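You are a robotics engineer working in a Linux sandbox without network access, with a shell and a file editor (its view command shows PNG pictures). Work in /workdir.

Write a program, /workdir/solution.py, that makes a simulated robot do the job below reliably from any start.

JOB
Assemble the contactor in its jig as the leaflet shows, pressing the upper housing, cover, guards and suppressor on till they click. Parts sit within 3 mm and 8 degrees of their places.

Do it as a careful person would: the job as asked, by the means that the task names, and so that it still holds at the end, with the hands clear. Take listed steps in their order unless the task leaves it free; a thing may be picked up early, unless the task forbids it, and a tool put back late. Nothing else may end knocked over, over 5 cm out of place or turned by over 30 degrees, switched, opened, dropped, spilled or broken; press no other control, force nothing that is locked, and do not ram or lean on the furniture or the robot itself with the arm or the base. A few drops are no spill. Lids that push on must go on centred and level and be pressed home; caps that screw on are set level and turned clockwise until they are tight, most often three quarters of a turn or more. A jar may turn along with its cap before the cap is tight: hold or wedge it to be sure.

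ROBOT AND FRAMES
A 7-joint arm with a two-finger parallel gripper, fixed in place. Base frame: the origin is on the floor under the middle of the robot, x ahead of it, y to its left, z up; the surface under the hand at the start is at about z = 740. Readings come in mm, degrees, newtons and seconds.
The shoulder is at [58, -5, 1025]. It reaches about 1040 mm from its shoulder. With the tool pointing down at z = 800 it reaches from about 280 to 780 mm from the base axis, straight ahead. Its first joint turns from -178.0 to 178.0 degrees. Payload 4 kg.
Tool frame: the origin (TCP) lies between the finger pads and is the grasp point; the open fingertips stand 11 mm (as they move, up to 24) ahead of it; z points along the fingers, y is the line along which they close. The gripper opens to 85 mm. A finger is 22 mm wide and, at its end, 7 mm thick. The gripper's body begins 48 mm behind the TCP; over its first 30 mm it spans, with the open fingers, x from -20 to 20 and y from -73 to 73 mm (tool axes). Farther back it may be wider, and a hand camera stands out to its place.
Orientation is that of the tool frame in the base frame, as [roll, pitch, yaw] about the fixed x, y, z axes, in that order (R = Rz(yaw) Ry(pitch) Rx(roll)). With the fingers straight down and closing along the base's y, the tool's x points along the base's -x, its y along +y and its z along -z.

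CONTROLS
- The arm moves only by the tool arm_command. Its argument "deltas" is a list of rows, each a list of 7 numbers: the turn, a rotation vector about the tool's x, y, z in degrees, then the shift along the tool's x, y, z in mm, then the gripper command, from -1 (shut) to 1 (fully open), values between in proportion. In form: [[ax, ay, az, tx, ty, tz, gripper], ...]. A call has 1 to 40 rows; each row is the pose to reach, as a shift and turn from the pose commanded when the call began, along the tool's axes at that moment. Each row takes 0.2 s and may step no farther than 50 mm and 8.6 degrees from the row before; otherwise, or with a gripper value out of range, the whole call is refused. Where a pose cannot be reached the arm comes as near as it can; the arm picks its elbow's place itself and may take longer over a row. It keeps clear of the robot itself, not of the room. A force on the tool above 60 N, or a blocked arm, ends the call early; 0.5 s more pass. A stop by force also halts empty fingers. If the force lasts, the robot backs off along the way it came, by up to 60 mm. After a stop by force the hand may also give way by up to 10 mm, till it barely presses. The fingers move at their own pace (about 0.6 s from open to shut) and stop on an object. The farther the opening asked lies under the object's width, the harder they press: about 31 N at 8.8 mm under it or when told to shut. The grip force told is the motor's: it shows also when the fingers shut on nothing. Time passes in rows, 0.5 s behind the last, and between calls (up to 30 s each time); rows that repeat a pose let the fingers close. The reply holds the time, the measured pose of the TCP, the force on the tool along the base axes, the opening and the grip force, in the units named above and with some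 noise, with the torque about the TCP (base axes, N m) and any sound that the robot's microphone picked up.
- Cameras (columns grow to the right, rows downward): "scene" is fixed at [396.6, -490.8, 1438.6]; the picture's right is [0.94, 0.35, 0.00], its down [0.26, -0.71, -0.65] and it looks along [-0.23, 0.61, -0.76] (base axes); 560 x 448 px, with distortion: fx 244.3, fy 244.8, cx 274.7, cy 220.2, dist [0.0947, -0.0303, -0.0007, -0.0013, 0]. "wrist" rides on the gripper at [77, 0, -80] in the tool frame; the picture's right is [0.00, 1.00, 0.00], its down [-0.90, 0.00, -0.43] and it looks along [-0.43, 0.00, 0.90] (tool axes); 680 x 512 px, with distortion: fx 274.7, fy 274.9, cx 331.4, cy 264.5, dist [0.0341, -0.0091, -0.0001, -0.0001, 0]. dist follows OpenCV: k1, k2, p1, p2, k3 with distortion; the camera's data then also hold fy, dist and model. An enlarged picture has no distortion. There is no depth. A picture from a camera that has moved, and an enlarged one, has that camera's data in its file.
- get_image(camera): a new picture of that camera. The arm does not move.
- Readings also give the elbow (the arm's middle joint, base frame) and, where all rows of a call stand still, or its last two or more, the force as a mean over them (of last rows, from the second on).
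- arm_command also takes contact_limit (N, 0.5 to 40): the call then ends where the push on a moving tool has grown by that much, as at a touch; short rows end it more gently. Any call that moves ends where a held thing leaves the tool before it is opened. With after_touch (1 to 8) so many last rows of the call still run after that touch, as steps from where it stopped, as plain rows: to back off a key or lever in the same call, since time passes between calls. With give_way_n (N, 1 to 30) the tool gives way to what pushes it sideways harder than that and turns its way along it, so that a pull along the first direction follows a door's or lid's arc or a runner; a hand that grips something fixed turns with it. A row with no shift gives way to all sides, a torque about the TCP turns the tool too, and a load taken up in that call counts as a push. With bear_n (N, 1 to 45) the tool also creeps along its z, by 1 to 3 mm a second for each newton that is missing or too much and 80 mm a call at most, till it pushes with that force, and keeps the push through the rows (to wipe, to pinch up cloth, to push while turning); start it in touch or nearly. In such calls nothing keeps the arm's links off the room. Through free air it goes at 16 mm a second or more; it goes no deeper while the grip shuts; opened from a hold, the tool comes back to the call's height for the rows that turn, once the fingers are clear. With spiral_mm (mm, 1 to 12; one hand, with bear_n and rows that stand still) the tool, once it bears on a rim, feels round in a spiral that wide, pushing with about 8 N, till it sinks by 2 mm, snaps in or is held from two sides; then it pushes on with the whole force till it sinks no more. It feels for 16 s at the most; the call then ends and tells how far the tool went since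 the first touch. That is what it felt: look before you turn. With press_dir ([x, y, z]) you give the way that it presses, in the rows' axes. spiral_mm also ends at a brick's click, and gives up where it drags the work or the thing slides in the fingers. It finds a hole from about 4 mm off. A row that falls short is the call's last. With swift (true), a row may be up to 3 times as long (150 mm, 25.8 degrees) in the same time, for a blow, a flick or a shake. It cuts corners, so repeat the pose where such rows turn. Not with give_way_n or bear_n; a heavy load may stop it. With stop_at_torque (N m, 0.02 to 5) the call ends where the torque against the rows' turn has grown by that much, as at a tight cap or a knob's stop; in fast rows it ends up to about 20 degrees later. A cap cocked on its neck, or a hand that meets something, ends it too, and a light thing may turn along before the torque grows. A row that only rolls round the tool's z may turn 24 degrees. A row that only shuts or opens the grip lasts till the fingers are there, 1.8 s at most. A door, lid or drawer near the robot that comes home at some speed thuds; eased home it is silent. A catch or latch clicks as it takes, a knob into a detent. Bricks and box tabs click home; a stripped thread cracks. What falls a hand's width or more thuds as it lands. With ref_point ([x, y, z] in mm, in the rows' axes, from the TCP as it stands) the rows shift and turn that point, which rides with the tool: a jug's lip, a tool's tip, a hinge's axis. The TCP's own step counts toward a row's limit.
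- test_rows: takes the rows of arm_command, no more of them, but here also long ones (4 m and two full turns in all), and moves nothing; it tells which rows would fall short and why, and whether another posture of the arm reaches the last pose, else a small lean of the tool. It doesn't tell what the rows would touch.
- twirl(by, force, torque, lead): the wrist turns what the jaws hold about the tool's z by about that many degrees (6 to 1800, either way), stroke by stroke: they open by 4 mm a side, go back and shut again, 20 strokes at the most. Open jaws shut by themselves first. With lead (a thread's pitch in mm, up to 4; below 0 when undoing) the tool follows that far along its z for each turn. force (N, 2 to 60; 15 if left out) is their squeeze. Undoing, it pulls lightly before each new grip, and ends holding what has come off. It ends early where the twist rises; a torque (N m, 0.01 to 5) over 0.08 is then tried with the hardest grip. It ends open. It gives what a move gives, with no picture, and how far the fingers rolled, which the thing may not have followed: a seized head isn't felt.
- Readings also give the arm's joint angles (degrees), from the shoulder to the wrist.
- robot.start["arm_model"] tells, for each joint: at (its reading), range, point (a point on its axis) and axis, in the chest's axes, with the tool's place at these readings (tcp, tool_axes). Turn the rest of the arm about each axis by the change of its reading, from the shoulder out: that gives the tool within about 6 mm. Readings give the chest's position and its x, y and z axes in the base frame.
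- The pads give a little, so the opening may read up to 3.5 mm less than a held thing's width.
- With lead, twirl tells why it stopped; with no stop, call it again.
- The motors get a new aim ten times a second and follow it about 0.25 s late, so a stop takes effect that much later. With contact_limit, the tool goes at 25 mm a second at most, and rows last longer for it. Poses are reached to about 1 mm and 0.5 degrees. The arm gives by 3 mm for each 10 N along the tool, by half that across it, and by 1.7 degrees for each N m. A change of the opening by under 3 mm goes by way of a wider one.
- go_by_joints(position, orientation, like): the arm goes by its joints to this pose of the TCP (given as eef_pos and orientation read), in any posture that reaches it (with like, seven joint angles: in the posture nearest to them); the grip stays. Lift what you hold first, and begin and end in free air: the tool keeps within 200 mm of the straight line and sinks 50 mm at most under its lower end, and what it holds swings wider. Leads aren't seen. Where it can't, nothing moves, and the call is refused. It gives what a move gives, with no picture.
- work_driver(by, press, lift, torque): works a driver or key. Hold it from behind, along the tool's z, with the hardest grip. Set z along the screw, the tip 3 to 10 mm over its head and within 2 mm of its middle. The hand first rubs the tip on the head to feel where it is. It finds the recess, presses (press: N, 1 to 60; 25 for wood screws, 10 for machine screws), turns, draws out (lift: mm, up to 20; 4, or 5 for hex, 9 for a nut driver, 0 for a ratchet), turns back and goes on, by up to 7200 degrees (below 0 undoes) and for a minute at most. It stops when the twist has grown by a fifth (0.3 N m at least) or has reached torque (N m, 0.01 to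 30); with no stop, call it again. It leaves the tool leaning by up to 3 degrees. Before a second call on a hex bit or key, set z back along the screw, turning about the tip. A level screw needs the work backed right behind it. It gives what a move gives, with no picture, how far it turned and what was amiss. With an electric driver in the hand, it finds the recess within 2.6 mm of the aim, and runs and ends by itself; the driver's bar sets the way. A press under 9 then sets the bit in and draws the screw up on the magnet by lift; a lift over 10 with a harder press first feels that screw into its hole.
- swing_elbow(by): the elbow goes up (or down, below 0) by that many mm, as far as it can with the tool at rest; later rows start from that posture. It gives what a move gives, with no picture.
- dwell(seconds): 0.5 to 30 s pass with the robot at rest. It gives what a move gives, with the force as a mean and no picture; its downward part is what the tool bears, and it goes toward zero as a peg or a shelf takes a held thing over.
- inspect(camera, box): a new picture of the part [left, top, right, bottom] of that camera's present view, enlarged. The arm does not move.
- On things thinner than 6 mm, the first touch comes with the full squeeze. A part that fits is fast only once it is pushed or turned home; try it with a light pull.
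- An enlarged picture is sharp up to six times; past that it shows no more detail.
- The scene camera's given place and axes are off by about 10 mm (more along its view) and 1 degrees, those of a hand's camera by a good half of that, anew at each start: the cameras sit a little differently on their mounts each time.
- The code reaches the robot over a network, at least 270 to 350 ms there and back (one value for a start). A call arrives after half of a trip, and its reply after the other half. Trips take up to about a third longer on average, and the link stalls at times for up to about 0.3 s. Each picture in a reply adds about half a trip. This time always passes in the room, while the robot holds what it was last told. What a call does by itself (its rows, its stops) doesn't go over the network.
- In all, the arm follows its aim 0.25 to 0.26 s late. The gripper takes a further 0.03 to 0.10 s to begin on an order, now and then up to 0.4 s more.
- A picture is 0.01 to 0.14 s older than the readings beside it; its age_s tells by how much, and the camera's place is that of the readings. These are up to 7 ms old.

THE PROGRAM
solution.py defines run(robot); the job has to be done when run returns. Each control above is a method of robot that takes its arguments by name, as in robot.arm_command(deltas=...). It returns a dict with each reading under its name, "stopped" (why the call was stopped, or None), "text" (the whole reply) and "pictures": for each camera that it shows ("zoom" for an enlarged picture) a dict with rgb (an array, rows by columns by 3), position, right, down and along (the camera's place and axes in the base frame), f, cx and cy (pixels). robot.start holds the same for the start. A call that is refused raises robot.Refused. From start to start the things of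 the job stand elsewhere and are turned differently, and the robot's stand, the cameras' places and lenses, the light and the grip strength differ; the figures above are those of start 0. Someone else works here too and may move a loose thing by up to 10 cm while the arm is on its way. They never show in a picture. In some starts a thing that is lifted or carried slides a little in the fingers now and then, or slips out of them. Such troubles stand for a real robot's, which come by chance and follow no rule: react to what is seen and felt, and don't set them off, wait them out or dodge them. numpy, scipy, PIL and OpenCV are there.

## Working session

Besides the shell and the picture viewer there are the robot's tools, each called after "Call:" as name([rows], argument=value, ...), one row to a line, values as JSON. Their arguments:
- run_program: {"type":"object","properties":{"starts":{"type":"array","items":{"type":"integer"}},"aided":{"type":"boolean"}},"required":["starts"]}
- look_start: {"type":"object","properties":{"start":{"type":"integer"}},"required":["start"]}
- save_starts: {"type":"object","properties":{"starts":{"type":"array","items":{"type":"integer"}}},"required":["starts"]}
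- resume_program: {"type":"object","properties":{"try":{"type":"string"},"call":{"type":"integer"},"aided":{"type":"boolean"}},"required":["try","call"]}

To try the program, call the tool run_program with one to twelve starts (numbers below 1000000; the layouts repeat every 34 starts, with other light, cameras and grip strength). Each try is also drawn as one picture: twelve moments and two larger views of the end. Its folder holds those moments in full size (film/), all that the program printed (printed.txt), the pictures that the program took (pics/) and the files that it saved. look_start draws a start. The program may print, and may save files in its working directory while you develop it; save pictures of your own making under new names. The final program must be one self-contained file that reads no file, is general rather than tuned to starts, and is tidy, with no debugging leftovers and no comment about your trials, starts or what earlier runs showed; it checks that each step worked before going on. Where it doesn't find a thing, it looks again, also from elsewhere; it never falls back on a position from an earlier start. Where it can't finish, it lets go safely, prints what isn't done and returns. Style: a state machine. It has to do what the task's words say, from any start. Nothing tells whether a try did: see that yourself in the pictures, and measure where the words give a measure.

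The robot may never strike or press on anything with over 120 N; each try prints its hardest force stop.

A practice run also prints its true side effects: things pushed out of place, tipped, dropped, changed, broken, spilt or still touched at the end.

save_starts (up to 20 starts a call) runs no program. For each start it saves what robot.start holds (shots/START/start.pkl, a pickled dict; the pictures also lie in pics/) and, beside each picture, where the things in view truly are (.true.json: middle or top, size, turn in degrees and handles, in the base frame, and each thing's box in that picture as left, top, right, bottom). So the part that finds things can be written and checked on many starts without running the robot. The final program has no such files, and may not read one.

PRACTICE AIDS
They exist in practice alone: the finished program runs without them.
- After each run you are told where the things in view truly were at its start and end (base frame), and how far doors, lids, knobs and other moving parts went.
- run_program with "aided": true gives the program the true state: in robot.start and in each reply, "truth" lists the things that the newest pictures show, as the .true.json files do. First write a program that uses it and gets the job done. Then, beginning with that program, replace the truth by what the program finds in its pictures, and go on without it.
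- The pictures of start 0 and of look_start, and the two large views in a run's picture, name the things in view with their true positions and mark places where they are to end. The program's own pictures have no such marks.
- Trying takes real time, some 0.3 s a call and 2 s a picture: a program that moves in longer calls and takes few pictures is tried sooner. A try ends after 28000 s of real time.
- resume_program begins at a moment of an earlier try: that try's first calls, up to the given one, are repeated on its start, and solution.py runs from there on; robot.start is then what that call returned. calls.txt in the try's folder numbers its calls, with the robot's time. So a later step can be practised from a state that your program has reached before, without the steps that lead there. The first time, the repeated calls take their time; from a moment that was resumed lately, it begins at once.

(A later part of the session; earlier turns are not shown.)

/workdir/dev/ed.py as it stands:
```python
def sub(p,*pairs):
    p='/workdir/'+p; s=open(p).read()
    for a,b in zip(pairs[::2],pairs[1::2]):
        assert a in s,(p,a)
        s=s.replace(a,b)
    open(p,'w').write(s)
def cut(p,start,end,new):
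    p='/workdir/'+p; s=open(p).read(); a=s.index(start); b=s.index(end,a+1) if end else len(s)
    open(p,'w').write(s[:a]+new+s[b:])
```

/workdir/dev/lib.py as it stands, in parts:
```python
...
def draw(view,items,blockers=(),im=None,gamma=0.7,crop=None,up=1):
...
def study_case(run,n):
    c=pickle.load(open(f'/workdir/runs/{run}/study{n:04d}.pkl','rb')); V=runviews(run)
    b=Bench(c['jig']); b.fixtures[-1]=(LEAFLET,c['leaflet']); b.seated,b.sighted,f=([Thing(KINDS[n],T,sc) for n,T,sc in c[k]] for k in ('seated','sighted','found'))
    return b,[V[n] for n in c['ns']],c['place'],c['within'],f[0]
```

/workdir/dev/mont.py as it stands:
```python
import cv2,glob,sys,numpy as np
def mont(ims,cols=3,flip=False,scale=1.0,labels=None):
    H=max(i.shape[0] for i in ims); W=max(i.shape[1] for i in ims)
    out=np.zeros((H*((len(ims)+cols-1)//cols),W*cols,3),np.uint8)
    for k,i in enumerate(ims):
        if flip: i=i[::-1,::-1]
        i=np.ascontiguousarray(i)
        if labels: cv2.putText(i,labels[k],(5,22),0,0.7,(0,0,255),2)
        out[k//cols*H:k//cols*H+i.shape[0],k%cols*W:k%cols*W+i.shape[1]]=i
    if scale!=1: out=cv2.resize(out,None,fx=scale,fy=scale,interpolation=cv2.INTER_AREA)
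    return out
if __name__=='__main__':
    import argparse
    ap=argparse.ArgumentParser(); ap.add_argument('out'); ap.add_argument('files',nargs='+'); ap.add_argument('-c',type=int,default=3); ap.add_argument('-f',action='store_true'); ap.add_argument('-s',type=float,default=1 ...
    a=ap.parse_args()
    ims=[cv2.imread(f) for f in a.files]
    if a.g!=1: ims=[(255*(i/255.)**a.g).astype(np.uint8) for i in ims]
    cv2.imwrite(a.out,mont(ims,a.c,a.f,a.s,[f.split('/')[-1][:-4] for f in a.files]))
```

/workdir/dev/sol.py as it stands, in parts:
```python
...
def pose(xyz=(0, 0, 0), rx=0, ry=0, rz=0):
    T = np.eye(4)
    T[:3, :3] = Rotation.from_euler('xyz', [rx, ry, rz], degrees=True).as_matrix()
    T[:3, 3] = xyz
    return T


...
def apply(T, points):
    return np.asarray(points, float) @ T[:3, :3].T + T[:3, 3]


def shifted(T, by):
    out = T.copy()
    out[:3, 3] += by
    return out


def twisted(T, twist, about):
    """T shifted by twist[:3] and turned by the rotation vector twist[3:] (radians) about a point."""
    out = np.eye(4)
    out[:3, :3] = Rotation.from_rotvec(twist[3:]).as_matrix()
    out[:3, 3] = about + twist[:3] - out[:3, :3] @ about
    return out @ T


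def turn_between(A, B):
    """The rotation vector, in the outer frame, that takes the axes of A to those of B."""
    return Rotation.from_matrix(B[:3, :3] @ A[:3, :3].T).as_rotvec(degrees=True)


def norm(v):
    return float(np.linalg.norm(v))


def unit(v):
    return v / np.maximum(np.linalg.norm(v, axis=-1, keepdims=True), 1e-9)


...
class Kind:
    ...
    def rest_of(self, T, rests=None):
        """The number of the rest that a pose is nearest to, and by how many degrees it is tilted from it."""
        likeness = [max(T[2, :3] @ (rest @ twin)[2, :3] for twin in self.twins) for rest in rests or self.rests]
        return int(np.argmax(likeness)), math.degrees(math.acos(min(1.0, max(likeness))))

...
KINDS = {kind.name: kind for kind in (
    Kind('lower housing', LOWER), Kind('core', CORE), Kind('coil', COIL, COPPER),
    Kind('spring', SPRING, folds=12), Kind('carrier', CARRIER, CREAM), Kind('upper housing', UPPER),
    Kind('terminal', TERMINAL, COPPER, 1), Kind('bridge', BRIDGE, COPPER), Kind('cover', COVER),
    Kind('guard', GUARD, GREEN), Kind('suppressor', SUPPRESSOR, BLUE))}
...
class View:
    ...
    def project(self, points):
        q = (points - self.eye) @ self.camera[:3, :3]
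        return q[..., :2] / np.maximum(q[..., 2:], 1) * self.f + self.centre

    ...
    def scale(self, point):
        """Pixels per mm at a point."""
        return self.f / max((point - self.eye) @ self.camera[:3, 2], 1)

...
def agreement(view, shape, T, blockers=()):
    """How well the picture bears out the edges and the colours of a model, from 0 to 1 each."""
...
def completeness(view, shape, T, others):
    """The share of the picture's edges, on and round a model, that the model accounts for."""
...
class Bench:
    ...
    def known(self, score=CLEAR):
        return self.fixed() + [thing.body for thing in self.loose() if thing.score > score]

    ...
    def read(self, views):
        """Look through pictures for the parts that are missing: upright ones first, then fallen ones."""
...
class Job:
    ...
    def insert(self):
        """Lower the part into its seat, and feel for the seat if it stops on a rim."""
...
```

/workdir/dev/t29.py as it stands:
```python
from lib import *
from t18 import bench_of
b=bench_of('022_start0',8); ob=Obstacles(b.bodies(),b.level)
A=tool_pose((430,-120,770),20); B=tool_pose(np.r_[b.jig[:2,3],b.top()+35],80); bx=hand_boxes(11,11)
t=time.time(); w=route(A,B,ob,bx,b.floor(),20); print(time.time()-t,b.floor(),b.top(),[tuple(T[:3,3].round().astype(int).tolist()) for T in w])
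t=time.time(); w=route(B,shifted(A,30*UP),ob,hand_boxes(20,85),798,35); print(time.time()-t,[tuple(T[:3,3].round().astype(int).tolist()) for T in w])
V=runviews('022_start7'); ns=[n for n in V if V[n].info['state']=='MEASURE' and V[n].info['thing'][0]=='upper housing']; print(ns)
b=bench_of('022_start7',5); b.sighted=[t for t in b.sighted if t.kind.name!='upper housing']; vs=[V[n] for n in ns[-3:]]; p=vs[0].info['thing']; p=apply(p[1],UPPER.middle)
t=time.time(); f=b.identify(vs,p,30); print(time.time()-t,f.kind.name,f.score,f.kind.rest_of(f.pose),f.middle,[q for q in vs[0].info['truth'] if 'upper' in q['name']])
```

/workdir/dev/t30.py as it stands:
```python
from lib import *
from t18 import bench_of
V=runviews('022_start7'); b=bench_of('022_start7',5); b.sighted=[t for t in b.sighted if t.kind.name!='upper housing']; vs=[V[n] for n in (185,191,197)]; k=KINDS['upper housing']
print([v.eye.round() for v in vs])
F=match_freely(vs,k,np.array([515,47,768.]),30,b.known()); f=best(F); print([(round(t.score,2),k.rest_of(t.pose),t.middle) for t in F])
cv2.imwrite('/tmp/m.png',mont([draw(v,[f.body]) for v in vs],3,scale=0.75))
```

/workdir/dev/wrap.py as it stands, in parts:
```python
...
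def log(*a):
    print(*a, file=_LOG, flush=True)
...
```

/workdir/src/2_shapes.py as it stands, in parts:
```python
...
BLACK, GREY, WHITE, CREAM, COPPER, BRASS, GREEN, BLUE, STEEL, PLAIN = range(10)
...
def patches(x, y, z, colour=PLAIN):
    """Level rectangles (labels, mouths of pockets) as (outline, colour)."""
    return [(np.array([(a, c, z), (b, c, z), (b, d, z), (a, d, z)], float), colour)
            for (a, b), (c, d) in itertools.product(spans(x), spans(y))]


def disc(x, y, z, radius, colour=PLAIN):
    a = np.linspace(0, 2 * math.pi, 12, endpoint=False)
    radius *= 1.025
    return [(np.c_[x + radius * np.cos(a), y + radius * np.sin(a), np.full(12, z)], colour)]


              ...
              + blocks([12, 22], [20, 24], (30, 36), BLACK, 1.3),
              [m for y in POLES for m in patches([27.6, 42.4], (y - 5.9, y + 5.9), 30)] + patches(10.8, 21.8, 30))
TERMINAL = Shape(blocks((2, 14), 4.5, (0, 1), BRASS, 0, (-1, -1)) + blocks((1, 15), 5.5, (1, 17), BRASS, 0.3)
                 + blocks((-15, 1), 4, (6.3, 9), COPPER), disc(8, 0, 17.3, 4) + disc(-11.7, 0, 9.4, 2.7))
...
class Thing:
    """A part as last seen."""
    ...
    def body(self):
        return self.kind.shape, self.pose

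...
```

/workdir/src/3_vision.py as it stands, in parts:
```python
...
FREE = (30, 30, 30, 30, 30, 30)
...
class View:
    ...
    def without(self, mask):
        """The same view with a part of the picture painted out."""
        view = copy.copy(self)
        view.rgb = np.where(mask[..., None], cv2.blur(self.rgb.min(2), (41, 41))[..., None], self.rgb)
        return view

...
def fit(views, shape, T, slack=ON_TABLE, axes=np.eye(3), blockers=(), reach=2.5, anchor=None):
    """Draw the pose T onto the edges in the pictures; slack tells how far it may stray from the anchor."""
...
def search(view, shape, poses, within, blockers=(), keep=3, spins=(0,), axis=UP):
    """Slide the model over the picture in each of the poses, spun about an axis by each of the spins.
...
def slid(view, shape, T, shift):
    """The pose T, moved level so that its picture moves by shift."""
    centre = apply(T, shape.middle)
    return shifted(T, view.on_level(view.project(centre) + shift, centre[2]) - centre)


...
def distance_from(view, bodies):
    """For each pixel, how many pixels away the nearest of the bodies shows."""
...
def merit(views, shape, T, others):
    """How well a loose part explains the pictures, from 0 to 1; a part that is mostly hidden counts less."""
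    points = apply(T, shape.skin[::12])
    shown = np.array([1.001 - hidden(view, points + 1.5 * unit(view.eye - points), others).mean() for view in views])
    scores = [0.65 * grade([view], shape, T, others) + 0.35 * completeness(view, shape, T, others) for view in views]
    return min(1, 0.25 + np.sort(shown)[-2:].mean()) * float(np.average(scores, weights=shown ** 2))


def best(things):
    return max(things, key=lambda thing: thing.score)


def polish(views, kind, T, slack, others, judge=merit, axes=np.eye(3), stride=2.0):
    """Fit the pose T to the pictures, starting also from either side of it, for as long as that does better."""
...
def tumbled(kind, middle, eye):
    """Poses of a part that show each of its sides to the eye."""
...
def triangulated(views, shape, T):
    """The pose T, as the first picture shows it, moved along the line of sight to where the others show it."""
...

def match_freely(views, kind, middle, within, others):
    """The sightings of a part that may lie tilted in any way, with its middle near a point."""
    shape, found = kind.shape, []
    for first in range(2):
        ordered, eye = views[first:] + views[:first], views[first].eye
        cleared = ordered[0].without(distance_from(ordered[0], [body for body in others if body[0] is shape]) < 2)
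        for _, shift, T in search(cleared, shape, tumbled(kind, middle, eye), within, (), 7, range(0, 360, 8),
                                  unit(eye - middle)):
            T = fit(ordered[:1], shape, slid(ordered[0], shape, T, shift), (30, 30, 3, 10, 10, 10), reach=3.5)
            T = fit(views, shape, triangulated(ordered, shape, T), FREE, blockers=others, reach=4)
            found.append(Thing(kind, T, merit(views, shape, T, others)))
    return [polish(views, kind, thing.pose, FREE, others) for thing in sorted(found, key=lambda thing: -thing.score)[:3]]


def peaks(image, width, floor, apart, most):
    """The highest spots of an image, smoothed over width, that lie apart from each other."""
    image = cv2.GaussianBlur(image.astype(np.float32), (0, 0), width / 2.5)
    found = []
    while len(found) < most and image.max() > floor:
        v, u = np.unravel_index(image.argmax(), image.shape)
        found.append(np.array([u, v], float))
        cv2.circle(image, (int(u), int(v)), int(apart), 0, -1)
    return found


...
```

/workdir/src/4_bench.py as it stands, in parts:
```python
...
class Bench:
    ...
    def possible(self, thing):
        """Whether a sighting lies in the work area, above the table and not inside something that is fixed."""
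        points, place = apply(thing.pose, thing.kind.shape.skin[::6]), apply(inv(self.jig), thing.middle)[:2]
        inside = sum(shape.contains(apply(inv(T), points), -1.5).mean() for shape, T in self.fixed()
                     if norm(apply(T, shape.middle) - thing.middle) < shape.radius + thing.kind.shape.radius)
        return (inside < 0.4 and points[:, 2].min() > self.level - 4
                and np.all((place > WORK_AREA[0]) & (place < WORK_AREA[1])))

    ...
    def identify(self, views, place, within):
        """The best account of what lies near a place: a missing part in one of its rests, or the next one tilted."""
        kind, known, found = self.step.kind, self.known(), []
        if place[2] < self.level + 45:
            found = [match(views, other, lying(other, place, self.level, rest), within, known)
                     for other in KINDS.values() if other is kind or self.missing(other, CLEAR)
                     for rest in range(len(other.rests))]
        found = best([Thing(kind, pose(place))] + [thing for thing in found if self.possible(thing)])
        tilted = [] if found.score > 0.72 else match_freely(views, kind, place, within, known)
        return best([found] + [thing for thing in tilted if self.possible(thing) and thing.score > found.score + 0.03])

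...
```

```bash
cd /workdir && python - <<'E'
import sys; sys.path.insert(0,'dev')
from ed import *
sub('src/2_shapes.py','''def disc(''','''def labels(x, y, z, colour):
    """Upright rectangles on the two sides that face along y, as (outline, colour)."""
    outline = np.array([(x, y, z[0]), (-x, y, z[0]), (-x, y, z[1]), (x, y, z[1])], float)
    return [(outline, colour), (outline * (-1, -1, 1), colour)]


def disc(''',"(y - 5.9, y + 5.9), 30)] + patches(10.8, 21.8, 30))","(y - 5.9, y + 5.9), 30)] + patches(10.8, 21.8, 30)\n              + labels(26, 27, (5.3, 18.8), PLAIN))")
cut('src/3_vision.py',"def match_freely(","def peaks(",'''def match_freely(views, kind, middle, within, others, hints):
    """The sightings of a part that may lie tilted in any way, near a point or about as the hints tell."""
    shape, reach = kind.shape, max(3.0, kind.shape.radius / 10)
    nudges = np.radians([(0, 0, 0, *turn) for turn in itertools.product((-7, 0, 7), (-7, 0, 7), [0])])
    found = []
    for first in range(2):
        ordered, view = views[first:] + views[:first], views[first]
        cleared = view.without(distance_from(view, [body for body in others if body[0] is shape]) < 2)
        rough = search(cleared, shape, tumbled(kind, middle, view.eye), within, (), 8, range(0, 360, 8),
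                       unit(view.eye - middle))
        for T in hints + [slid(view, shape, T, shift) for _, shift, T in rough]:
            nudged = [twisted(T, nudge, apply(T, shape.middle)) for nudge in nudges]
            for _, shift, T in search(cleared, shape, nudged, 7, (), 1, (-5, 0, 5)):
                T = fit([view], shape, slid(view, shape, T, shift), (30, 30, 5, 10, 10, 10), reach=reach)
                T = fit(views, shape, triangulated(ordered, shape, T), FREE, blockers=others, reach=reach)
                found.append(Thing(kind, T, merit(views, shape, T, others)))
    return [polish(views, kind, thing.pose, FREE, others) for thing in sorted(found, key=lambda thing: -thing.score)[:3]]


''')
sub('src/4_bench.py',"""        found = best([Thing(kind, pose(place))] + [thing for thing in found if self.possible(thing)])
        tilted = [] if found.score > 0.72 else match_freely(views, kind, place, within, known)
""","""        hints = [thing.pose for thing in found if thing.kind is kind]
        found = best([Thing(kind, pose(place))] + [thing for thing in found if self.possible(thing)])
        tilted = [] if found.score > 0.72 else match_freely(views, kind, place, within, known, hints)
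""")
E
sed -i 's/30,b.known())/30,b.known(),[])/' dev/t30.py; python dev/t29.py | tail -1;  python dev/t30.py | tail -1; python dev/build.py --tries 7 --limit 9000 --extra /tmp/x.py
```

```text
24.81554889678955 upper housing 0.6425405954463754 (2, 6.51822801907628) [511.49  46.44 770.24] [{'name': 'upper housing', 'centre': [512.0, 47.0, 771.0], 'size': [90.0, 54.0, 36.0], 'yaw': -94.0, 'tilt': 88, 'foot_top_z': [739.0, 803.0]}]
[(0.51, (1, 4.466804459147694), array([515.14,  56.89, 752.57])), (0.52, (2, 11.382457398633049), array([508.57,  46.35, 769.84])), (0.5, (1, 21.4690978148546), array([502.  ,  35.24, 756.11]))]
2001 lines
```

Call:
run_program(starts=[3,4,7,9], aided=true)

```text
start 3: the program ran to its end; ended at 2269 s after 793 calls; force stops 0; side effects: none; picture: runs/023_start3/film.png
truly, at the start (base frame, mm): lower housing middle [442.0, 57.0, 763.0], turned 58.0 degrees; magnet core middle [663.0, 411.0, 755.0], turned -16.0 degrees; copper coil middle [394.0, 417.0, 751.0], turned -39.0 degrees; return spring middle [433.0, 299.0, 747.0], turned 113.0 degrees; contact carrier middle [539.0, 297.0, 757.0], turned -93.0 degrees; brass terminal middle [382.0, -18.0, 748.0], turned 151.0 degrees; brass terminal middle [742.0, -138.0, 748.0], turned 27.0 degrees; brass terminal middle [474.0, 220.0, 748.0], turned -23.0 degrees; brass terminal middle [817.0, -185.0, 748.0], turned 56.0 degrees; brass terminal middle [533.0, 15.0, 748.0], turned -36.0 degrees; brass terminal middle [687.0, 181.0, 748.0], turned 37.0 degrees; contact bridge middle [717.0, 58.0, 751.0], turned -16.0 degrees; contact bridge middle [477.0, 180.0, 751.0], turned 4.0 degrees; contact bridge middle [486.0, -195.0, 751.0], turned -45.0 degrees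; upper housing middle [661.0, 277.0, 758.0], turned -110.0 degrees; arc cover middle [698.0, -29.0, 755.0], turned 102.0 degrees
truly, at the end (base frame, mm): lower housing middle [595.0, 123.0, 773.0], turned 90.0 degrees; copper coil middle [596.0, 122.0, 775.0], turned 90.0 degrees; contact carrier middle [595.0, 123.0, 805.0], turned -90.0 degrees; brass terminal middle [610.0, 96.0, 819.0], turned -89.0 degrees; brass terminal middle [595.0, 150.0, 819.0], turned 90.0 degrees; brass terminal middle [581.0, 96.0, 819.0], turned -90.0 degrees; brass terminal middle [596.0, 96.0, 819.0], turned -90.0 degrees; brass terminal middle [580.0, 150.0, 819.0], turned 91.0 degrees; brass terminal middle [611.0, 150.0, 819.0], turned 91.0 degrees; contact bridge middle [768.0, 80.0, 744.0], turned 70.0 degrees; contact bridge middle [610.0, 122.0, 825.0], turned 90.0 degrees; contact bridge middle [595.0, 123.0, 825.0], turned -90.0 degrees; upper housing middle [595.0, 123.0, 804.0], turned -90.0 degrees; arc cover middle [698.0, -29.0, 755.0], turned 102.0 degrees; finger guard middle [547.0, -216.0, 749.0], turned 99.0 degrees; finger guard middle [441.0, -57.0, 749.0], turned 18.0 degrees
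dev: 14 seated, 793 calls, 2620s

start 4: the program ran to its end; ended at 2032 s after 736 calls; force stops 0; side effects: none; picture: runs/023_start4/film.png
truly, at the start (base frame, mm): lower housing middle [497.0, 304.0, 763.0], turned -52.0 degrees; magnet core middle [401.0, -19.0, 755.0], turned -14.0 degrees; copper coil middle [647.0, 86.0, 751.0], turned 119.0 degrees; return spring middle [531.0, 79.0, 747.0], turned 16.0 degrees; contact carrier middle [647.0, 167.0, 757.0], turned -3.0 degrees; brass terminal middle [574.0, -384.0, 748.0], turned 13.0 degrees; brass terminal middle [776.0, -352.0, 748.0], turned 4.0 degrees; brass terminal middle [710.0, 85.0, 748.0], turned -53.0 degrees; brass terminal middle [725.0, -203.0, 748.0], turned -127.0 degrees; brass terminal middle [674.0, -121.0, 748.0], turned 109.0 degrees; brass terminal middle [530.0, -100.0, 748.0], turned -94.0 degrees; contact bridge middle [367.0, -347.0, 751.0], turned -168.0 degrees; contact bridge middle [633.0, -213.0, 751.0], turned 31.0 degrees; contact bridge middle [468.0, -67.0, 751.0], turned -16.0 degrees; upper housing middle [429.0, 142.0, 758.0], turned 128.0 degrees; arc cover middle [728.0, -272.0, 755.0], turned -40.0 degrees
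truly, at the end (base frame, mm): lower housing middle [595.0, -27.0, 773.0], turned -90.0 degrees; contact carrier middle [594.0, -27.0, 805.0], turned -90.0 degrees; brass terminal middle [595.0, -55.0, 819.0], turned -90.0 degrees; brass terminal middle [580.0, -54.0, 819.0], turned -90.0 degrees; brass terminal middle [610.0, 0.0, 819.0], turned 90.0 degrees; brass terminal middle [593.0, -15.0, 828.0], turned -117.0 degrees; brass terminal middle [595.0, 0.0, 819.0], turned 91.0 degrees; brass terminal middle [580.0, 0.0, 819.0], turned 90.0 degrees; contact bridge middle [367.0, -347.0, 751.0], turned -168.0 degrees; contact bridge middle [633.0, -213.0, 751.0], turned 31.0 degrees; contact bridge middle [468.0, -67.0, 751.0], turned -16.0 degrees; upper housing middle [595.0, -27.0, 804.0], turned 90.0 degrees; arc cover middle [730.0, -274.0, 755.0], turned -39.0 degrees; finger guard middle [392.0, -240.0, 749.0], turned -129.0 degrees; finger guard middle [565.0, -160.0, 749.0], turned -95.0 degrees; surge suppressor middle [534.0, -203.0, 750.0], turned -81.0 degrees
dev: 11 seated, 736 calls, 2335s

start 7: the program ran to its end; ended at 1735 s after 578 calls; force stops 0; side effects: none; picture: runs/023_start7/film.png
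truly, at the start (base frame, mm): lower housing middle [533.0, 372.0, 763.0], turned 89.0 degrees; magnet core middle [494.0, 261.0, 755.0], turned 31.0 degrees; copper coil middle [487.0, 172.0, 751.0], turned 135.0 degrees; return spring middle [725.0, 318.0, 747.0], turned -155.0 degrees; contact carrier middle [642.0, 299.0, 757.0], turned -121.0 degrees; brass terminal middle [365.0, 13.0, 748.0], turned -159.0 degrees; brass terminal middle [474.0, -131.0, 748.0], turned -8.0 degrees; brass terminal middle [489.0, -253.0, 748.0], turned -102.0 degrees; brass terminal middle [660.0, -215.0, 748.0], turned -1.0 degrees; brass terminal middle [788.0, -214.0, 748.0], turned 163.0 degrees; brass terminal middle [644.0, 218.0, 748.0], turned -31.0 degrees; contact bridge middle [530.0, 4.0, 744.0], turned -34.0 degrees; contact bridge middle [647.0, -136.0, 751.0], turned -111.0 degrees; contact bridge middle [689.0, -90.0, 751.0], turned 20.0 degrees; upper housing middle [436.0, 67.0, 758.0], turned -96.0 degrees; arc cover middle [716.0, 192.0, 755.0], turned -86.0 degrees
truly, at the end (base frame, mm): lower housing middle [595.0, 73.0, 773.0], turned 90.0 degrees; magnet core middle [595.0, 72.0, 769.0], turned 90.0 degrees; copper coil middle [595.0, 72.0, 775.0], turned -90.0 degrees; return spring middle [595.0, 72.0, 790.0], turned -105.0 degrees; contact carrier middle [595.0, 73.0, 805.0], turned -90.0 degrees; brass terminal middle [365.0, 13.0, 749.0], turned -159.0 degrees; brass terminal middle [474.0, -131.0, 748.0], turned -8.0 degrees; brass terminal middle [489.0, -253.0, 748.0], turned -102.0 degrees; brass terminal middle [660.0, -215.0, 748.0], turned -1.0 degrees; brass terminal middle [788.0, -214.0, 748.0], turned 163.0 degrees; brass terminal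 middle [644.0, 218.0, 748.0], turned -31.0 degrees; contact bridge middle [530.0, 4.0, 744.0], turned -34.0 degrees; contact bridge middle [647.0, -136.0, 751.0], turned -111.0 degrees; contact bridge middle [689.0, -90.0, 751.0], turned 20.0 degrees; upper housing middle [400.0, 63.0, 758.0], turned 63.0 degrees; arc cover middle [716.0, 192.0, 755.0], turned -86.0 degrees
dev: 5 seated, 578 calls, 2028s

start 9: the program ran to its end; ended at 2620 s after 972 calls; force stops 0; side effects: none; picture: runs/023_start9/film.png
truly, at the start (base frame, mm): lower housing middle [646.0, 304.0, 763.0], turned -27.0 degrees; magnet core middle [457.0, 113.0, 755.0], turned -18.0 degrees; copper coil middle [395.0, 186.0, 751.0], turned -9.0 degrees; return spring middle [571.0, 473.0, 747.0], turned 109.0 degrees; contact carrier middle [673.0, 455.0, 757.0], turned -60.0 degrees; brass terminal middle [692.0, 7.0, 748.0], turned 142.0 degrees; brass terminal middle [525.0, 193.0, 748.0], turned 95.0 degrees; brass terminal middle [385.0, 38.0, 748.0], turned -43.0 degrees; brass terminal middle [600.0, -85.0, 748.0], turned -168.0 degrees; brass terminal middle [614.0, 4.0, 748.0], turned 17.0 degrees; brass terminal middle [523.0, 22.0, 748.0], turned -38.0 degrees; contact bridge middle [543.0, -109.0, 751.0], turned -106.0 degrees; contact bridge middle [644.0, -235.0, 751.0], turned 138.0 degrees; contact bridge middle [703.0, 190.0, 751.0], turned 95.0 degrees; upper housing middle [481.0, 329.0, 758.0], turned 93.0 degrees; arc cover middle [765.0, -170.0, 755.0], turned 91.0 degrees
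truly, at the end (base frame, mm): lower housing middle [595.0, 123.0, 773.0], turned -90.0 degrees; brass terminal middle [581.0, 96.0, 819.0], turned -90.0 degrees; brass terminal middle [596.0, 95.0, 819.0], turned -90.0 degrees; brass terminal middle [581.0, 150.0, 819.0], turned 90.0 degrees; brass terminal middle [595.0, 150.0, 819.0], turned 90.0 degrees; brass terminal middle [611.0, 96.0, 819.0], turned -90.0 degrees; brass terminal middle [610.0, 149.0, 819.0], turned 90.0 degrees; upper housing middle [595.0, 123.0, 804.0], turned 90.0 degrees; arc cover middle [595.0, 123.0, 831.0], turned 90.0 degrees; finger guard middle [595.0, 158.0, 826.0], turned -90.0 degrees; finger guard middle [595.0, 88.0, 826.0], turned -90.0 degrees; surge suppressor middle [595.0, 123.0, 851.0], turned 90.0 degrees; leaflet middle [873.0, 101.0, 873.0], turned -88.0 degrees
The contactor is assembled.
dev: 19 seated, 972 calls, 2866s
```

```bash
cd /workdir; python dev/summ.py 023 | sed 's/\[[^]]*S\.[0-9]*\]//g; s/ h-\?0\.[0-9]//g'; for s in 3 4 7; do echo "--$s"; grep -E "^(studied|DROP|plan|== (SEEK|SURV|PUT|REC|WITH)|dev|Trace)" runs/023_start$s/log.txt | tail -14 | sed "s/  */ /g; s/\[ /[/g" | cut -c1-200; done
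```

```text
## 023_start3 lowe SURVEY low.65 r0/0; core DROP(181mm from jig,41 high) RECOVER SEEK cor.61 r3/1 PUT_DOWN cor.59 r1/0 PUT_DOWN cor.66 r0/0; coil DROP(90mm from jig,55 high) RECOVER SEEK coi.67 r2/0 PUT_DOWN coi.68 r1/0 PUT_DOWN coi.72 r0/0; spri spr.82 r0/0; carr; uppe b10 snap; term; term; term SEEK DROP(153mm from jig,59 high) RECOVER SEEK spiral; term b10; term h1.8; term ter.70 r1/0 PUT_DOWN ter.65 r1/0 PUT_DOWN ter.69 r0/0 h4.4; brid; brid || left: .70 DROP(89mm from jig,83 high) RECOVER SEEK bri.67 r2/0 bri.68 r2/0 bri.69 r2/0 bri.68 r2/0 bri.68 r2/0 bri.69 r2/0 bri.69 r2/0 bri.69 r2/0 bri.69 r2/0 bri.69 r2/0 bri.69 r2/0 bri.69 r2/0 bri.69 r2/0 bri.69 r2/0 bri.68 r2/0 bri.68 r2/0 bri.68 r2/0 bri.68 r2/0 bri.69 r2/0 bri.69 r2/0
## 023_start4 lowe SURVEY DROP(254mm from jig,46 high) RECOVER SEEK; core h1.0; coil DROP(100mm from jig,65 high) RECOVER SEEK; spri spr.83 r0/0 DROP(37mm from jig,76 high) RECOVER SEEK spr.84 r0/0; carr DROP(174mm from jig,74 high) RECOVER SEEK; uppe DROP(146mm from jig,71 high) RECOVER SEEK b10 snap; term DROP(80mm from jig,71 high) RECOVER SEEK; term; term DROP(161mm from jig,66 high) RECOVER SEEK ter.72 r4/0 PUT_DOWN RECOVER SEEK ter.68 r0/0 PUT_DOWN SLID[0.2, 0.2, 2.2]/-1 ter.71 r0/0 h2.3; term DROP(100mm from jig,77 high) RECOVER SEEK h3.1; term ter.66 r2/0 PUT_DOWN ter.69 r0/0 DROP(53mm from jig,108 high) thud RECOVER SEEK ter.71 r2/0 PUT_DOWN ter.65 r2/0 PUT_DOWN ter.68 r0/0 || left: H.71 ter.69 r1/0 PUT_DOWN ter.69 r0/0 STOP( in row 19: the held thing left the tool; the comm) RECOVER SEEK ter.23 r0/68 ter.48 r2/75 SURVEY cov.23 r1/0 SEEK ter.24 r4/59 ter.52 r2/87 ter.45 r4/66
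## 023_start7 lowe SURVEY low.61 r0/0 DROP(177mm from jig,45 high) RECOVER SEEK low.60 r1/0 PUT_DOWN low.62 r1/0 PUT_DOWN low.61 r0/0 RECOVER SEEK; core DROP(72mm from jig,77 high) RECOVER SEEK cor.55 r1/0 PUT_DOWN cor.60 r1/0 PUT_DOWN RECOVER b10 h1.4; coil h1.2; spri spr.78 r0/0 SLID[-0.9, 0.1, -1.5]/-4 h1.1; carr DROP(106mm from jig,78 high) thud RECOVER SEEK || left: .61 upp.66 r0/0 DROP(53mm from jig,101 high) RECOVER SEEK upp.61 r3/1 upp.61 r3/1 upp.58 r3/0 upp.58 r3/0 upp.61 r3/1 upp.59 r3/1 upp.61 r3/1 upp.61 r3/1 upp.60 r3/1 upp.58 r3/0 upp.59 r3/0 upp.61 r3/1 upp.62 r3/1 upp.61 r3/1 upp.59 r3/0 upp.62 r3/1 upp.59 r3/0 upp.61 r3/1 upp.58 r3/0 upp.59 r3/0
## 023_start9 lowe SURVEY low.63 r0/0 h1.4; core DROP(108mm from jig,64 high) RECOVER SEEK cor.57 r1/0 PUT_DOWN cor.64 r0/0 SLID[-0.2, -0.2, 3.9]/-0; coil; spri spr.84 r0/0 DROP(119mm from jig,63 high) RECOVER SEEK spr.76 r1/0 PUT_DOWN spr.83 r0/0 h1.0; carr DROP(107mm from jig,49 high) RECOVER SEEK h1.0; uppe DROP(204mm from jig,75 high) RECOVER SEEK b10 snap; term DROP(29mm from jig,103 high) thud RECOVER SEEK; term DROP(71mm from jig,106 high) thud RECOVER SEEK; term h3.0; term; term ter.66 r1/17 PUT_DOWN ter.67 r1/0 PUT_DOWN ter.68 r0/0 DROP(35mm from jig,108 high) RECOVER SEEK ter.67 r1/0 PUT_DOWN ter.68 r1/0 PUT_DOWN ter.71 r0/0; term ter.67 r2/0 PUT_DOWN ter.70 r0/0 h4.0; brid DROP(219mm from jig,45 high) RECOVER SEEK; brid bri.68 r1/0; brid bri.70 r2/0 PUT_DOWN bri.73 r0/0 DROP(103mm from jig,52 high) RECOVER SEEK bri.68 r2/0 PUT_DOWN bri.71 r0/0; cove DROP(126mm from jig,52 high) RECOVER SEEK snap; guar snap; guar snap; supp sup.61 r3/0 PUT_DOWN sup.71 r2/6 snap || left:  FINISH
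--3
studied bridge 0.69 rest 2 tilt 0 [768.13 79.76 744.22] at [768.07 79.56 743.91] 19 truth-est [-0.1 0.2 -0.2] yaw 0.0 tilt 90 17s
studied bridge 0.69 rest 2 tilt 0 [768. 79.51 743.7 ] at [768.13 79.76 744.22] 19 truth-est [0. 0.5 0.3] yaw 0.0 tilt 90 19s
studied bridge 0.69 rest 2 tilt 0 [768.07 79.48 744.05] at [768. 79.51 743.7 ] 19 truth-est [-0.1 0.5 -0. ] yaw 0.0 tilt 90 20s
studied bridge 0.69 rest 2 tilt 0 [768.04 79.4 744.27] at [768.07 79.48 744.05] 19 truth-est [-0. 0.6 -0.3] yaw -0.0 tilt 90 17s
studied bridge 0.69 rest 2 tilt 0 [768.17 79.62 744.08] at [768.04 79.4 744.27] 19 truth-est [-0.2 0.4 -0.1] yaw -0.0 tilt 90 19s
studied bridge 0.69 rest 2 tilt 0 [768.13 79.63 743.92] at [768.17 79.62 744.08] 19 truth-est [-0.1 0.4 0.1] yaw -0.0 tilt 90 17s
studied bridge 0.69 rest 2 tilt 0 [768.08 79.54 743.75] at [768.13 79.63 743.92] 19 truth-est [-0.1 0.5 0.3] yaw 0.0 tilt 90 16s
studied bridge 0.68 rest 2 tilt 0 [768.21 79.48 743.82] at [768.08 79.54 743.75] 19 truth-est [-0.2 0.5 0.2] yaw 0.0 tilt 90 18s
studied bridge 0.68 rest 2 tilt 0 [768.1 79.41 743.99] at [768.21 79.48 743.82] 19 truth-est [-0.1 0.6 0. ] yaw 0.0 tilt 90 18s
studied bridge 0.68 rest 2 tilt 0 [768.18 79.46 744.06] at [768.1 79.41 743.99] 19 truth-est [-0.2 0.5 -0.1] yaw 0.0 tilt 90 20s
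studied bridge 0.68 rest 2 tilt 0 [768.14 79.64 744.01] at [768.18 79.46 744.06] 19 truth-est [-0.1 0.4 -0. ] yaw 0.0 tilt 90 20s
studied bridge 0.69 rest 2 tilt 0 [768.08 79.58 744.11] at [768.14 79.64 744.01] 19 truth-est [-0.1 0.4 -0.1] yaw 0.0 tilt 90 20s
studied bridge 0.69 rest 2 tilt 0 [768.17 79.51 744.18] at [768.08 79.58 744.11] 19 truth-est [-0.2 0.5 -0.2] yaw -0.1 tilt 90 21s
dev stop
--4
studied terminal 0.69 rest 0 tilt 0 [500.4 130.6 748.33] at [500.2 130.21 748.78] 17 truth-est [-0.4 -0.6 0.7] yaw 0.0 tilt 0 31s
plan close x w14 ahead [0. 0. -1.] cam [-0. 1. 0.] tip [8. 5. 12.01] open 28 final True gap 3.0 cost 5.9
== RECOVER step 11 terminal (1806s)
== SEEK step 11 terminal (1807s)
studied terminal 0.23 rest 0 tilt 68 [616.25 20.48 786.43] at [599.55 -40.54 758.26] 50 truth-est [-6.2 -20.5 32.6] yaw -3.0 tilt 0 35s
studied terminal 0.48 rest 2 tilt 75 [583.91 -32.51 830.13] at [594.98 -26.78 831.03] 50 truth-est [10.1 16.5 -2.1] yaw 8.9 tilt 30 45s
== SURVEY step 11 terminal (1935s)
studied cover 0.23 rest 1 tilt 0 [186.73 -234.17 765.26] at [191.16 -220.44 755.26] 17 truth-est [543.3 -39.8 -10.3] yaw -11.0 tilt 0 24s
== SEEK step 11 terminal (2122s)
studied terminal 0.24 rest 4 tilt 59 [611.27 11.52 769.29] at [594.98 -26.78 758.26] 50 truth-est [-1.3 -11.5 49.7] yaw 1.3 tilt 0 41s
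studied terminal 0.52 rest 2 tilt 87 [584.32 -29.74 821.27] at [594.98 -26.78 831.03] 50 truth-est [9.7 13.7 6.7] yaw 1.0 tilt 30 36s
plan close z w17 ahead [-0.77 -0.64 0. ] cam [-1. 1. -0.] tip [10.1 4.84 8.5 ] open 31 final False gap 0.0 cost 11.5
studied terminal 0.45 rest 4 tilt 66 [566.99 -27.19 822.22] at [584.32 -29.74 821.27] 17 truth-est [26. 12.2 5.8] yaw -42.5 tilt 30 19s
dev stop
--7
studied upper housing 0.61 rest 3 tilt 1 [399.89 63.1 756.1 ] at [399.98 63.08 756.01] 32 truth-est [0.1 -0.1 1.9] yaw -0.3 tilt 180 25s
studied upper housing 0.60 rest 3 tilt 1 [399.67 63.01 756.09] at [399.89 63.1 756.1 ] 32 truth-est [0.3 -0. 1.9] yaw -0.2 tilt 180 20s
studied upper housing 0.58 rest 3 tilt 0 [399.8 62.91 756.97] at [399.67 63.01 756.09] 32 truth-est [0.2 0.1 1. ] yaw -0.2 tilt 180 19s
studied upper housing 0.59 rest 3 tilt 0 [399.92 62.69 756.99] at [399.8 62.91 756.97] 32 truth-est [0.1 0.3 1. ] yaw -0.2 tilt 180 20s
studied upper housing 0.61 rest 3 tilt 1 [399.83 62.94 756.27] at [399.92 62.69 756.99] 32 truth-est [0.2 0.1 1.7] yaw -0.2 tilt 180 17s
studied upper housing 0.62 rest 3 tilt 1 [399.92 62.91 755.82] at [399.83 62.94 756.27] 32 truth-est [0.1 0.1 2.2] yaw -0.2 tilt 180 23s
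studied upper housing 0.61 rest 3 tilt 1 [399.83 63.03 756.26] at [399.92 62.91 755.82] 32 truth-est [0.2 -0. 1.7] yaw -0.2 tilt 180 24s
studied upper housing 0.59 rest 3 tilt 0 [399.86 62.84 756.97] at [399.83 63.03 756.26] 32 truth-est [0.1 0.2 1. ] yaw -0.2 tilt 180 25s
studied upper housing 0.62 rest 3 tilt 1 [399.93 63.04 756.01] at [399.86 62.84 756.97] 32 truth-est [0.1 -0. 2. ] yaw -0.3 tilt 180 25s
studied upper housing 0.59 rest 3 tilt 0 [399.92 62.77 756.97] at [399.93 63.04 756.01] 32 truth-est [0.1 0.2 1. ] yaw -0.2 tilt 180 26s
studied upper housing 0.61 rest 3 tilt 1 [399.93 63.02 755.98] at [399.92 62.77 756.97] 32 truth-est [0.1 -0. 2. ] yaw -0.2 tilt 180 31s
studied upper housing 0.58 rest 3 tilt 0 [399.95 62.78 756.98] at [399.93 63.02 755.98] 32 truth-est [0. 0.2 1. ] yaw -0.2 tilt 180 23s
studied upper housing 0.59 rest 3 tilt 0 [399.9 62.91 756.93] at [399.95 62.78 756.98] 32 truth-est [0.1 0.1 1.1] yaw -0.3 tilt 180 31s
dev stop
```

```bash
cd /workdir && for s in 3 4 7 9; do python - $s <<'E'
import sys,re
L=open(f'/workdir/runs/023_start{sys.argv[1]}/log.txt').read().split('\n')
for i,l in enumerate(L):
    if l.startswith('== RECOVER') and not any(x.startswith('DROP') for x in L[i-5:i]):
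        print('--',sys.argv[1]); print('\n'.join(re.sub(' +',' ',x)[:220] for x in L[i-5:i+3] if 'inspect' not in x))
E
done
```

```text
-- 4
 377 t887 arm5 {'contact_limit': 4} [201.78 94.31 30.04] r[179.5 40.2 167.8] F [0.16, 0.19, -0.17] w 28.1 g0 
 378 t889 arm1 [201.78 94.41 30.14] r[179.5 40.3 167.8] F [0.0, -0.02, 0.08] w 14.2 g22 
 379 t890 arm4 [201.78 94.41 50.14] r[179.5 40.2 167.8] F [-0.15, 0.09, 0.25] w 14.2 g23 
== PUT_DOWN step 8 terminal (970s)
 380 t896 arm25 [-143.53 -111.24 48.34] r[-179.8 -50. 149.5] F [-0.5, -0.2, 0.6] w 0.0 g16 
== RECOVER step 8 terminal (976s)
== SEEK step 8 terminal (978s)
 382 t903 arm17 [-160.3 -175.75 285.34] r[-179.8 -9.3 90.1] F [0.0, 0.6, -0.3] w 85.4 g0 
-- 4
 632 t1668 arm6 {'contact_limit': 4} [-157.24 -103.65 36.14] r[179.7 0.1 -30. ] F [0.5, -0.05, -0.01] w 27.9 g0 
 633 t1669 arm1 [-157.24 -103.55 36.34] r[179.7 0.1 -30. ] F [0.09, -0.35, 0.4] w 14.1 g23 
 634 t1671 arm4 part [-184.3 -107.89 -50.26] r[ -0.1 -0.3 -120.2] F [-0.18, -0.23, 0.16] w 14.1 g22 
== AIM step 11 terminal (1802s)
 635 t1675 arm20 part [-20.12 -12.77 32.8 ] r[ 0. 0. -13.1] F [-0.7, -0.7, -0.3] w 0.0 g18 stopped in row 19: the held thing left the tool; the commanded pose is now the measured one
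== RECOVER step 11 terminal (1806s)
== SEEK step 11 terminal (1807s)
 637 t1679 arm6 [ 9.85 -68.57 283.84] r[-179.7 -9.7 89.7] F [0.7, -1.0, -0.3] w 85.3 g0 
-- 7
 143 t388 arm5 {'contact_limit': 4} [-279.64 -219.82 55.18] r[179.8 0.1 180. ] F [0.01, 0.02, -0.06] w 82.5 g0 
 144 t389 arm1 [-279.64 -219.62 55.58] r[179.8 0.1 180. ] F [0.02, -0.24, 0.03] w 67.6 g44 
 145 t391 arm4 part [-279.48 -219.02 10.55] r[-0.2 -0.2 90. ] F [-0.26, -0.32, -0.38] w 67.6 g45 
== AIM step 0 lower housing (518s)
 146 t396 arm20 part [ 1.61 -1.33 19.05] r[ 0.3 0.1 -0.1] F [0.4, -0.1, 0.1] w 57.1 g0 
== RECOVER step 0 lower housing (522s)
== SEEK step 0 lower housing (523s)
 148 t400 arm8 [ -0.7 -59.86 287.98] r[180. -9.2 90. ] F [0.0, -0.5, 0.4] w 84.9 g0 
-- 7
 229 t626 arm10 [-238.14 -156.95 133.68] r[-179.9 0. 129. ] F [0.2, 0.5, 0.4] w 85.2 g0 
 232 t631 arm12 [-284.03 -102.22 121.28] r[179.8 0. 48.8] F [0.2, 0.0, 0.2] w 85.2 g0 
 235 t639 arm21 [-274.94 -100.51 121.68] r[-179.8 0. 171.8] F [0.2, 0.3, 0.1] w 85.2 g0 out of reach, approached as far as the arm can: row 19 (row 19: joint 7 at its end (1 is at the shoulder); short by 1.0 mm and 10.0 
== RECOVER step 1 core (765s)
 237 t642 arm6 [-273.93 -103.41 180.08] r[179.8 0.1 171.4] F [0.1, -0.2, 0.3] w 85.2 g0 out of reach, approached as far as the arm can: row 4 (row 4: joint 6, 7 at its end (1 is at the shoulder); short by 20.0 mm and 0.0
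 238 t660 go_0 [-226.32 -170.73 289.78] r[-179.9 0.2 125.3] F [-0.9, 0.3, -1.3] w 85.2 g0 
```

```bash
cd /workdir && ls runs/023_start4/*study.jpg | tail -18 | tr '\n' ' '; python dev/mont.py /tmp/m.png $(ls runs/023_start4/*study.jpg | tail -6 | head -3) $(ls runs/023_start3/*study.jpg | tail -3) -c 3 -s 0.72
```

```text
runs/023_start4/o0642_study.jpg runs/023_start4/o0645_study.jpg runs/023_start4/o0649_study.jpg runs/023_start4/o0652_study.jpg runs/023_start4/o0655_study.jpg runs/023_start4/o0659_study.jpg runs/023_start4/o0689_study.jpg runs/023_start4/o0692_study.jpg runs/023_start4/o0696_study.jpg runs/023_start4/o0702_study.jpg runs/023_start4/o0705_study.jpg runs/023_start4/o0709_study.jpg runs/023_start4/o0712_study.jpg runs/023_start4/o0715_study.jpg runs/023_start4/o0719_study.jpg runs/023_start4/o0729_study.jpg runs/023_start4/o0732_study.jpg runs/023_start4/o0736_study.jpg 
```

View /tmp/m.png

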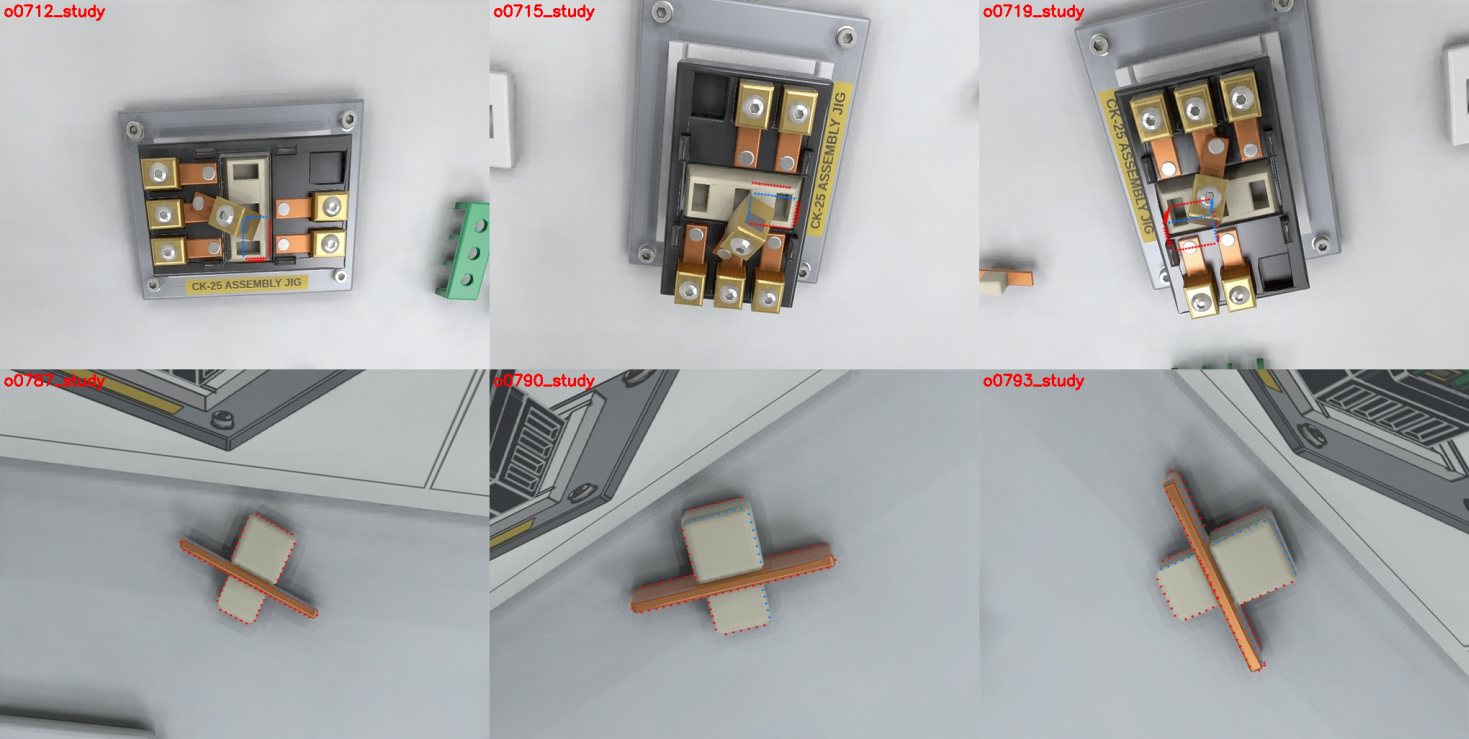

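```bash
cd /workdir && cat > dev/t32.py <<'E'
from lib import *
b,vs,place,within,f=study_case('023_start4',712); k=KINDS['terminal']; known=b.known()
c=np.array([593,-15,828.]); best_=None
F=[]
for rx,ry in itertools.product((-25,0,25),(-30,0,30)):
    T=pose((0,0,0),rx,ry,-117); T=shifted(T,c-apply(T,k.shape.middle)); T=fit(vs,k.shape,T,FREE,blockers=known,reach=4); F.append(polish(vs,k,T,FREE,known))
t=best(F); print(t.score,t.middle,k.rest_of(t.pose),b.possible(t),[(np.array(agreement(v,k.shape,t.pose,known)),round(completeness(v,k.shape,t.pose,known),2)) for v in vs])
np.save('/tmp/true.npy',t.pose)
for v in vs:
  for name,cl in (('clr',v.without(distance_from(v,[x for x in known if x[0] is k.shape])<2)),('raw',v)):
    t0=time.time(); R=search(cl,k.shape,tumbled(k,place,v.eye),within,(),200,range(0,360,8),unit(v.eye-place))
    d=[norm(v.project(place)+sh-v.project(t.middle))/v.scale(place) for s,sh,T in R]
    print(name,'%.0fs'%(time.time()-t0),'true',search(cl,k.shape,[t.pose],3)[0][0].__round__(2),' '.join('%.2f/%dmm/%d°'%(s,dd,norm(turn_between(T,t.pose))) for (s,sh,T),dd in list(zip(R,d))[:6]),'first near',[(i,round(R[i][0],2)) for i in range(len(R)) if d[i]<4 and norm(turn_between(R[i][2],t.pose))<25][:2])
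cv2.imwrite('/tmp/m.png',mont([draw(v,[t.body],known,crop=15,up=1.6) for v in vs],3))
E
python dev/t32.py
```

```text
0.7341779634428256 [594.33 -16.07 828.15] (0, 31.050299857019112) True [(array([0.69, 0.65]), np.float64(0.79)), (array([0.68, 0.75]), np.float64(0.8)), (array([0.69, 0.89]), np.float64(0.76))]
clr 7s true 0.46 0.88/14mm/86° 0.81/13mm/92° 0.80/15mm/94° 0.78/20mm/148° 0.75/15mm/161° 0.75/17mm/122° first near []
raw 7s true 0.69 0.93/43mm/171° 0.93/22mm/157° 0.92/23mm/120° 0.90/23mm/162° 0.89/24mm/141° 0.85/23mm/158° first near []
clr 7s true 0.6 0.85/17mm/43° 0.79/17mm/85° 0.76/15mm/107° 0.74/16mm/54° 0.73/15mm/94° 0.72/17mm/106° first near []
raw 7s true 0.68 0.98/48mm/40° 0.92/47mm/172° 0.91/52mm/59° 0.90/50mm/54° 0.88/40mm/166° 0.86/37mm/55° first near []
clr 7s true 0.58 0.81/17mm/160° 0.80/14mm/105° 0.77/15mm/137° 0.73/21mm/112° 0.70/13mm/121° 0.69/16mm/143° first near [(54, 0.58)]
raw 7s true 0.78 0.95/31mm/154° 0.92/34mm/112° 0.91/33mm/165° 0.88/24mm/160° 0.88/24mm/157° 0.87/28mm/153° first near []
```

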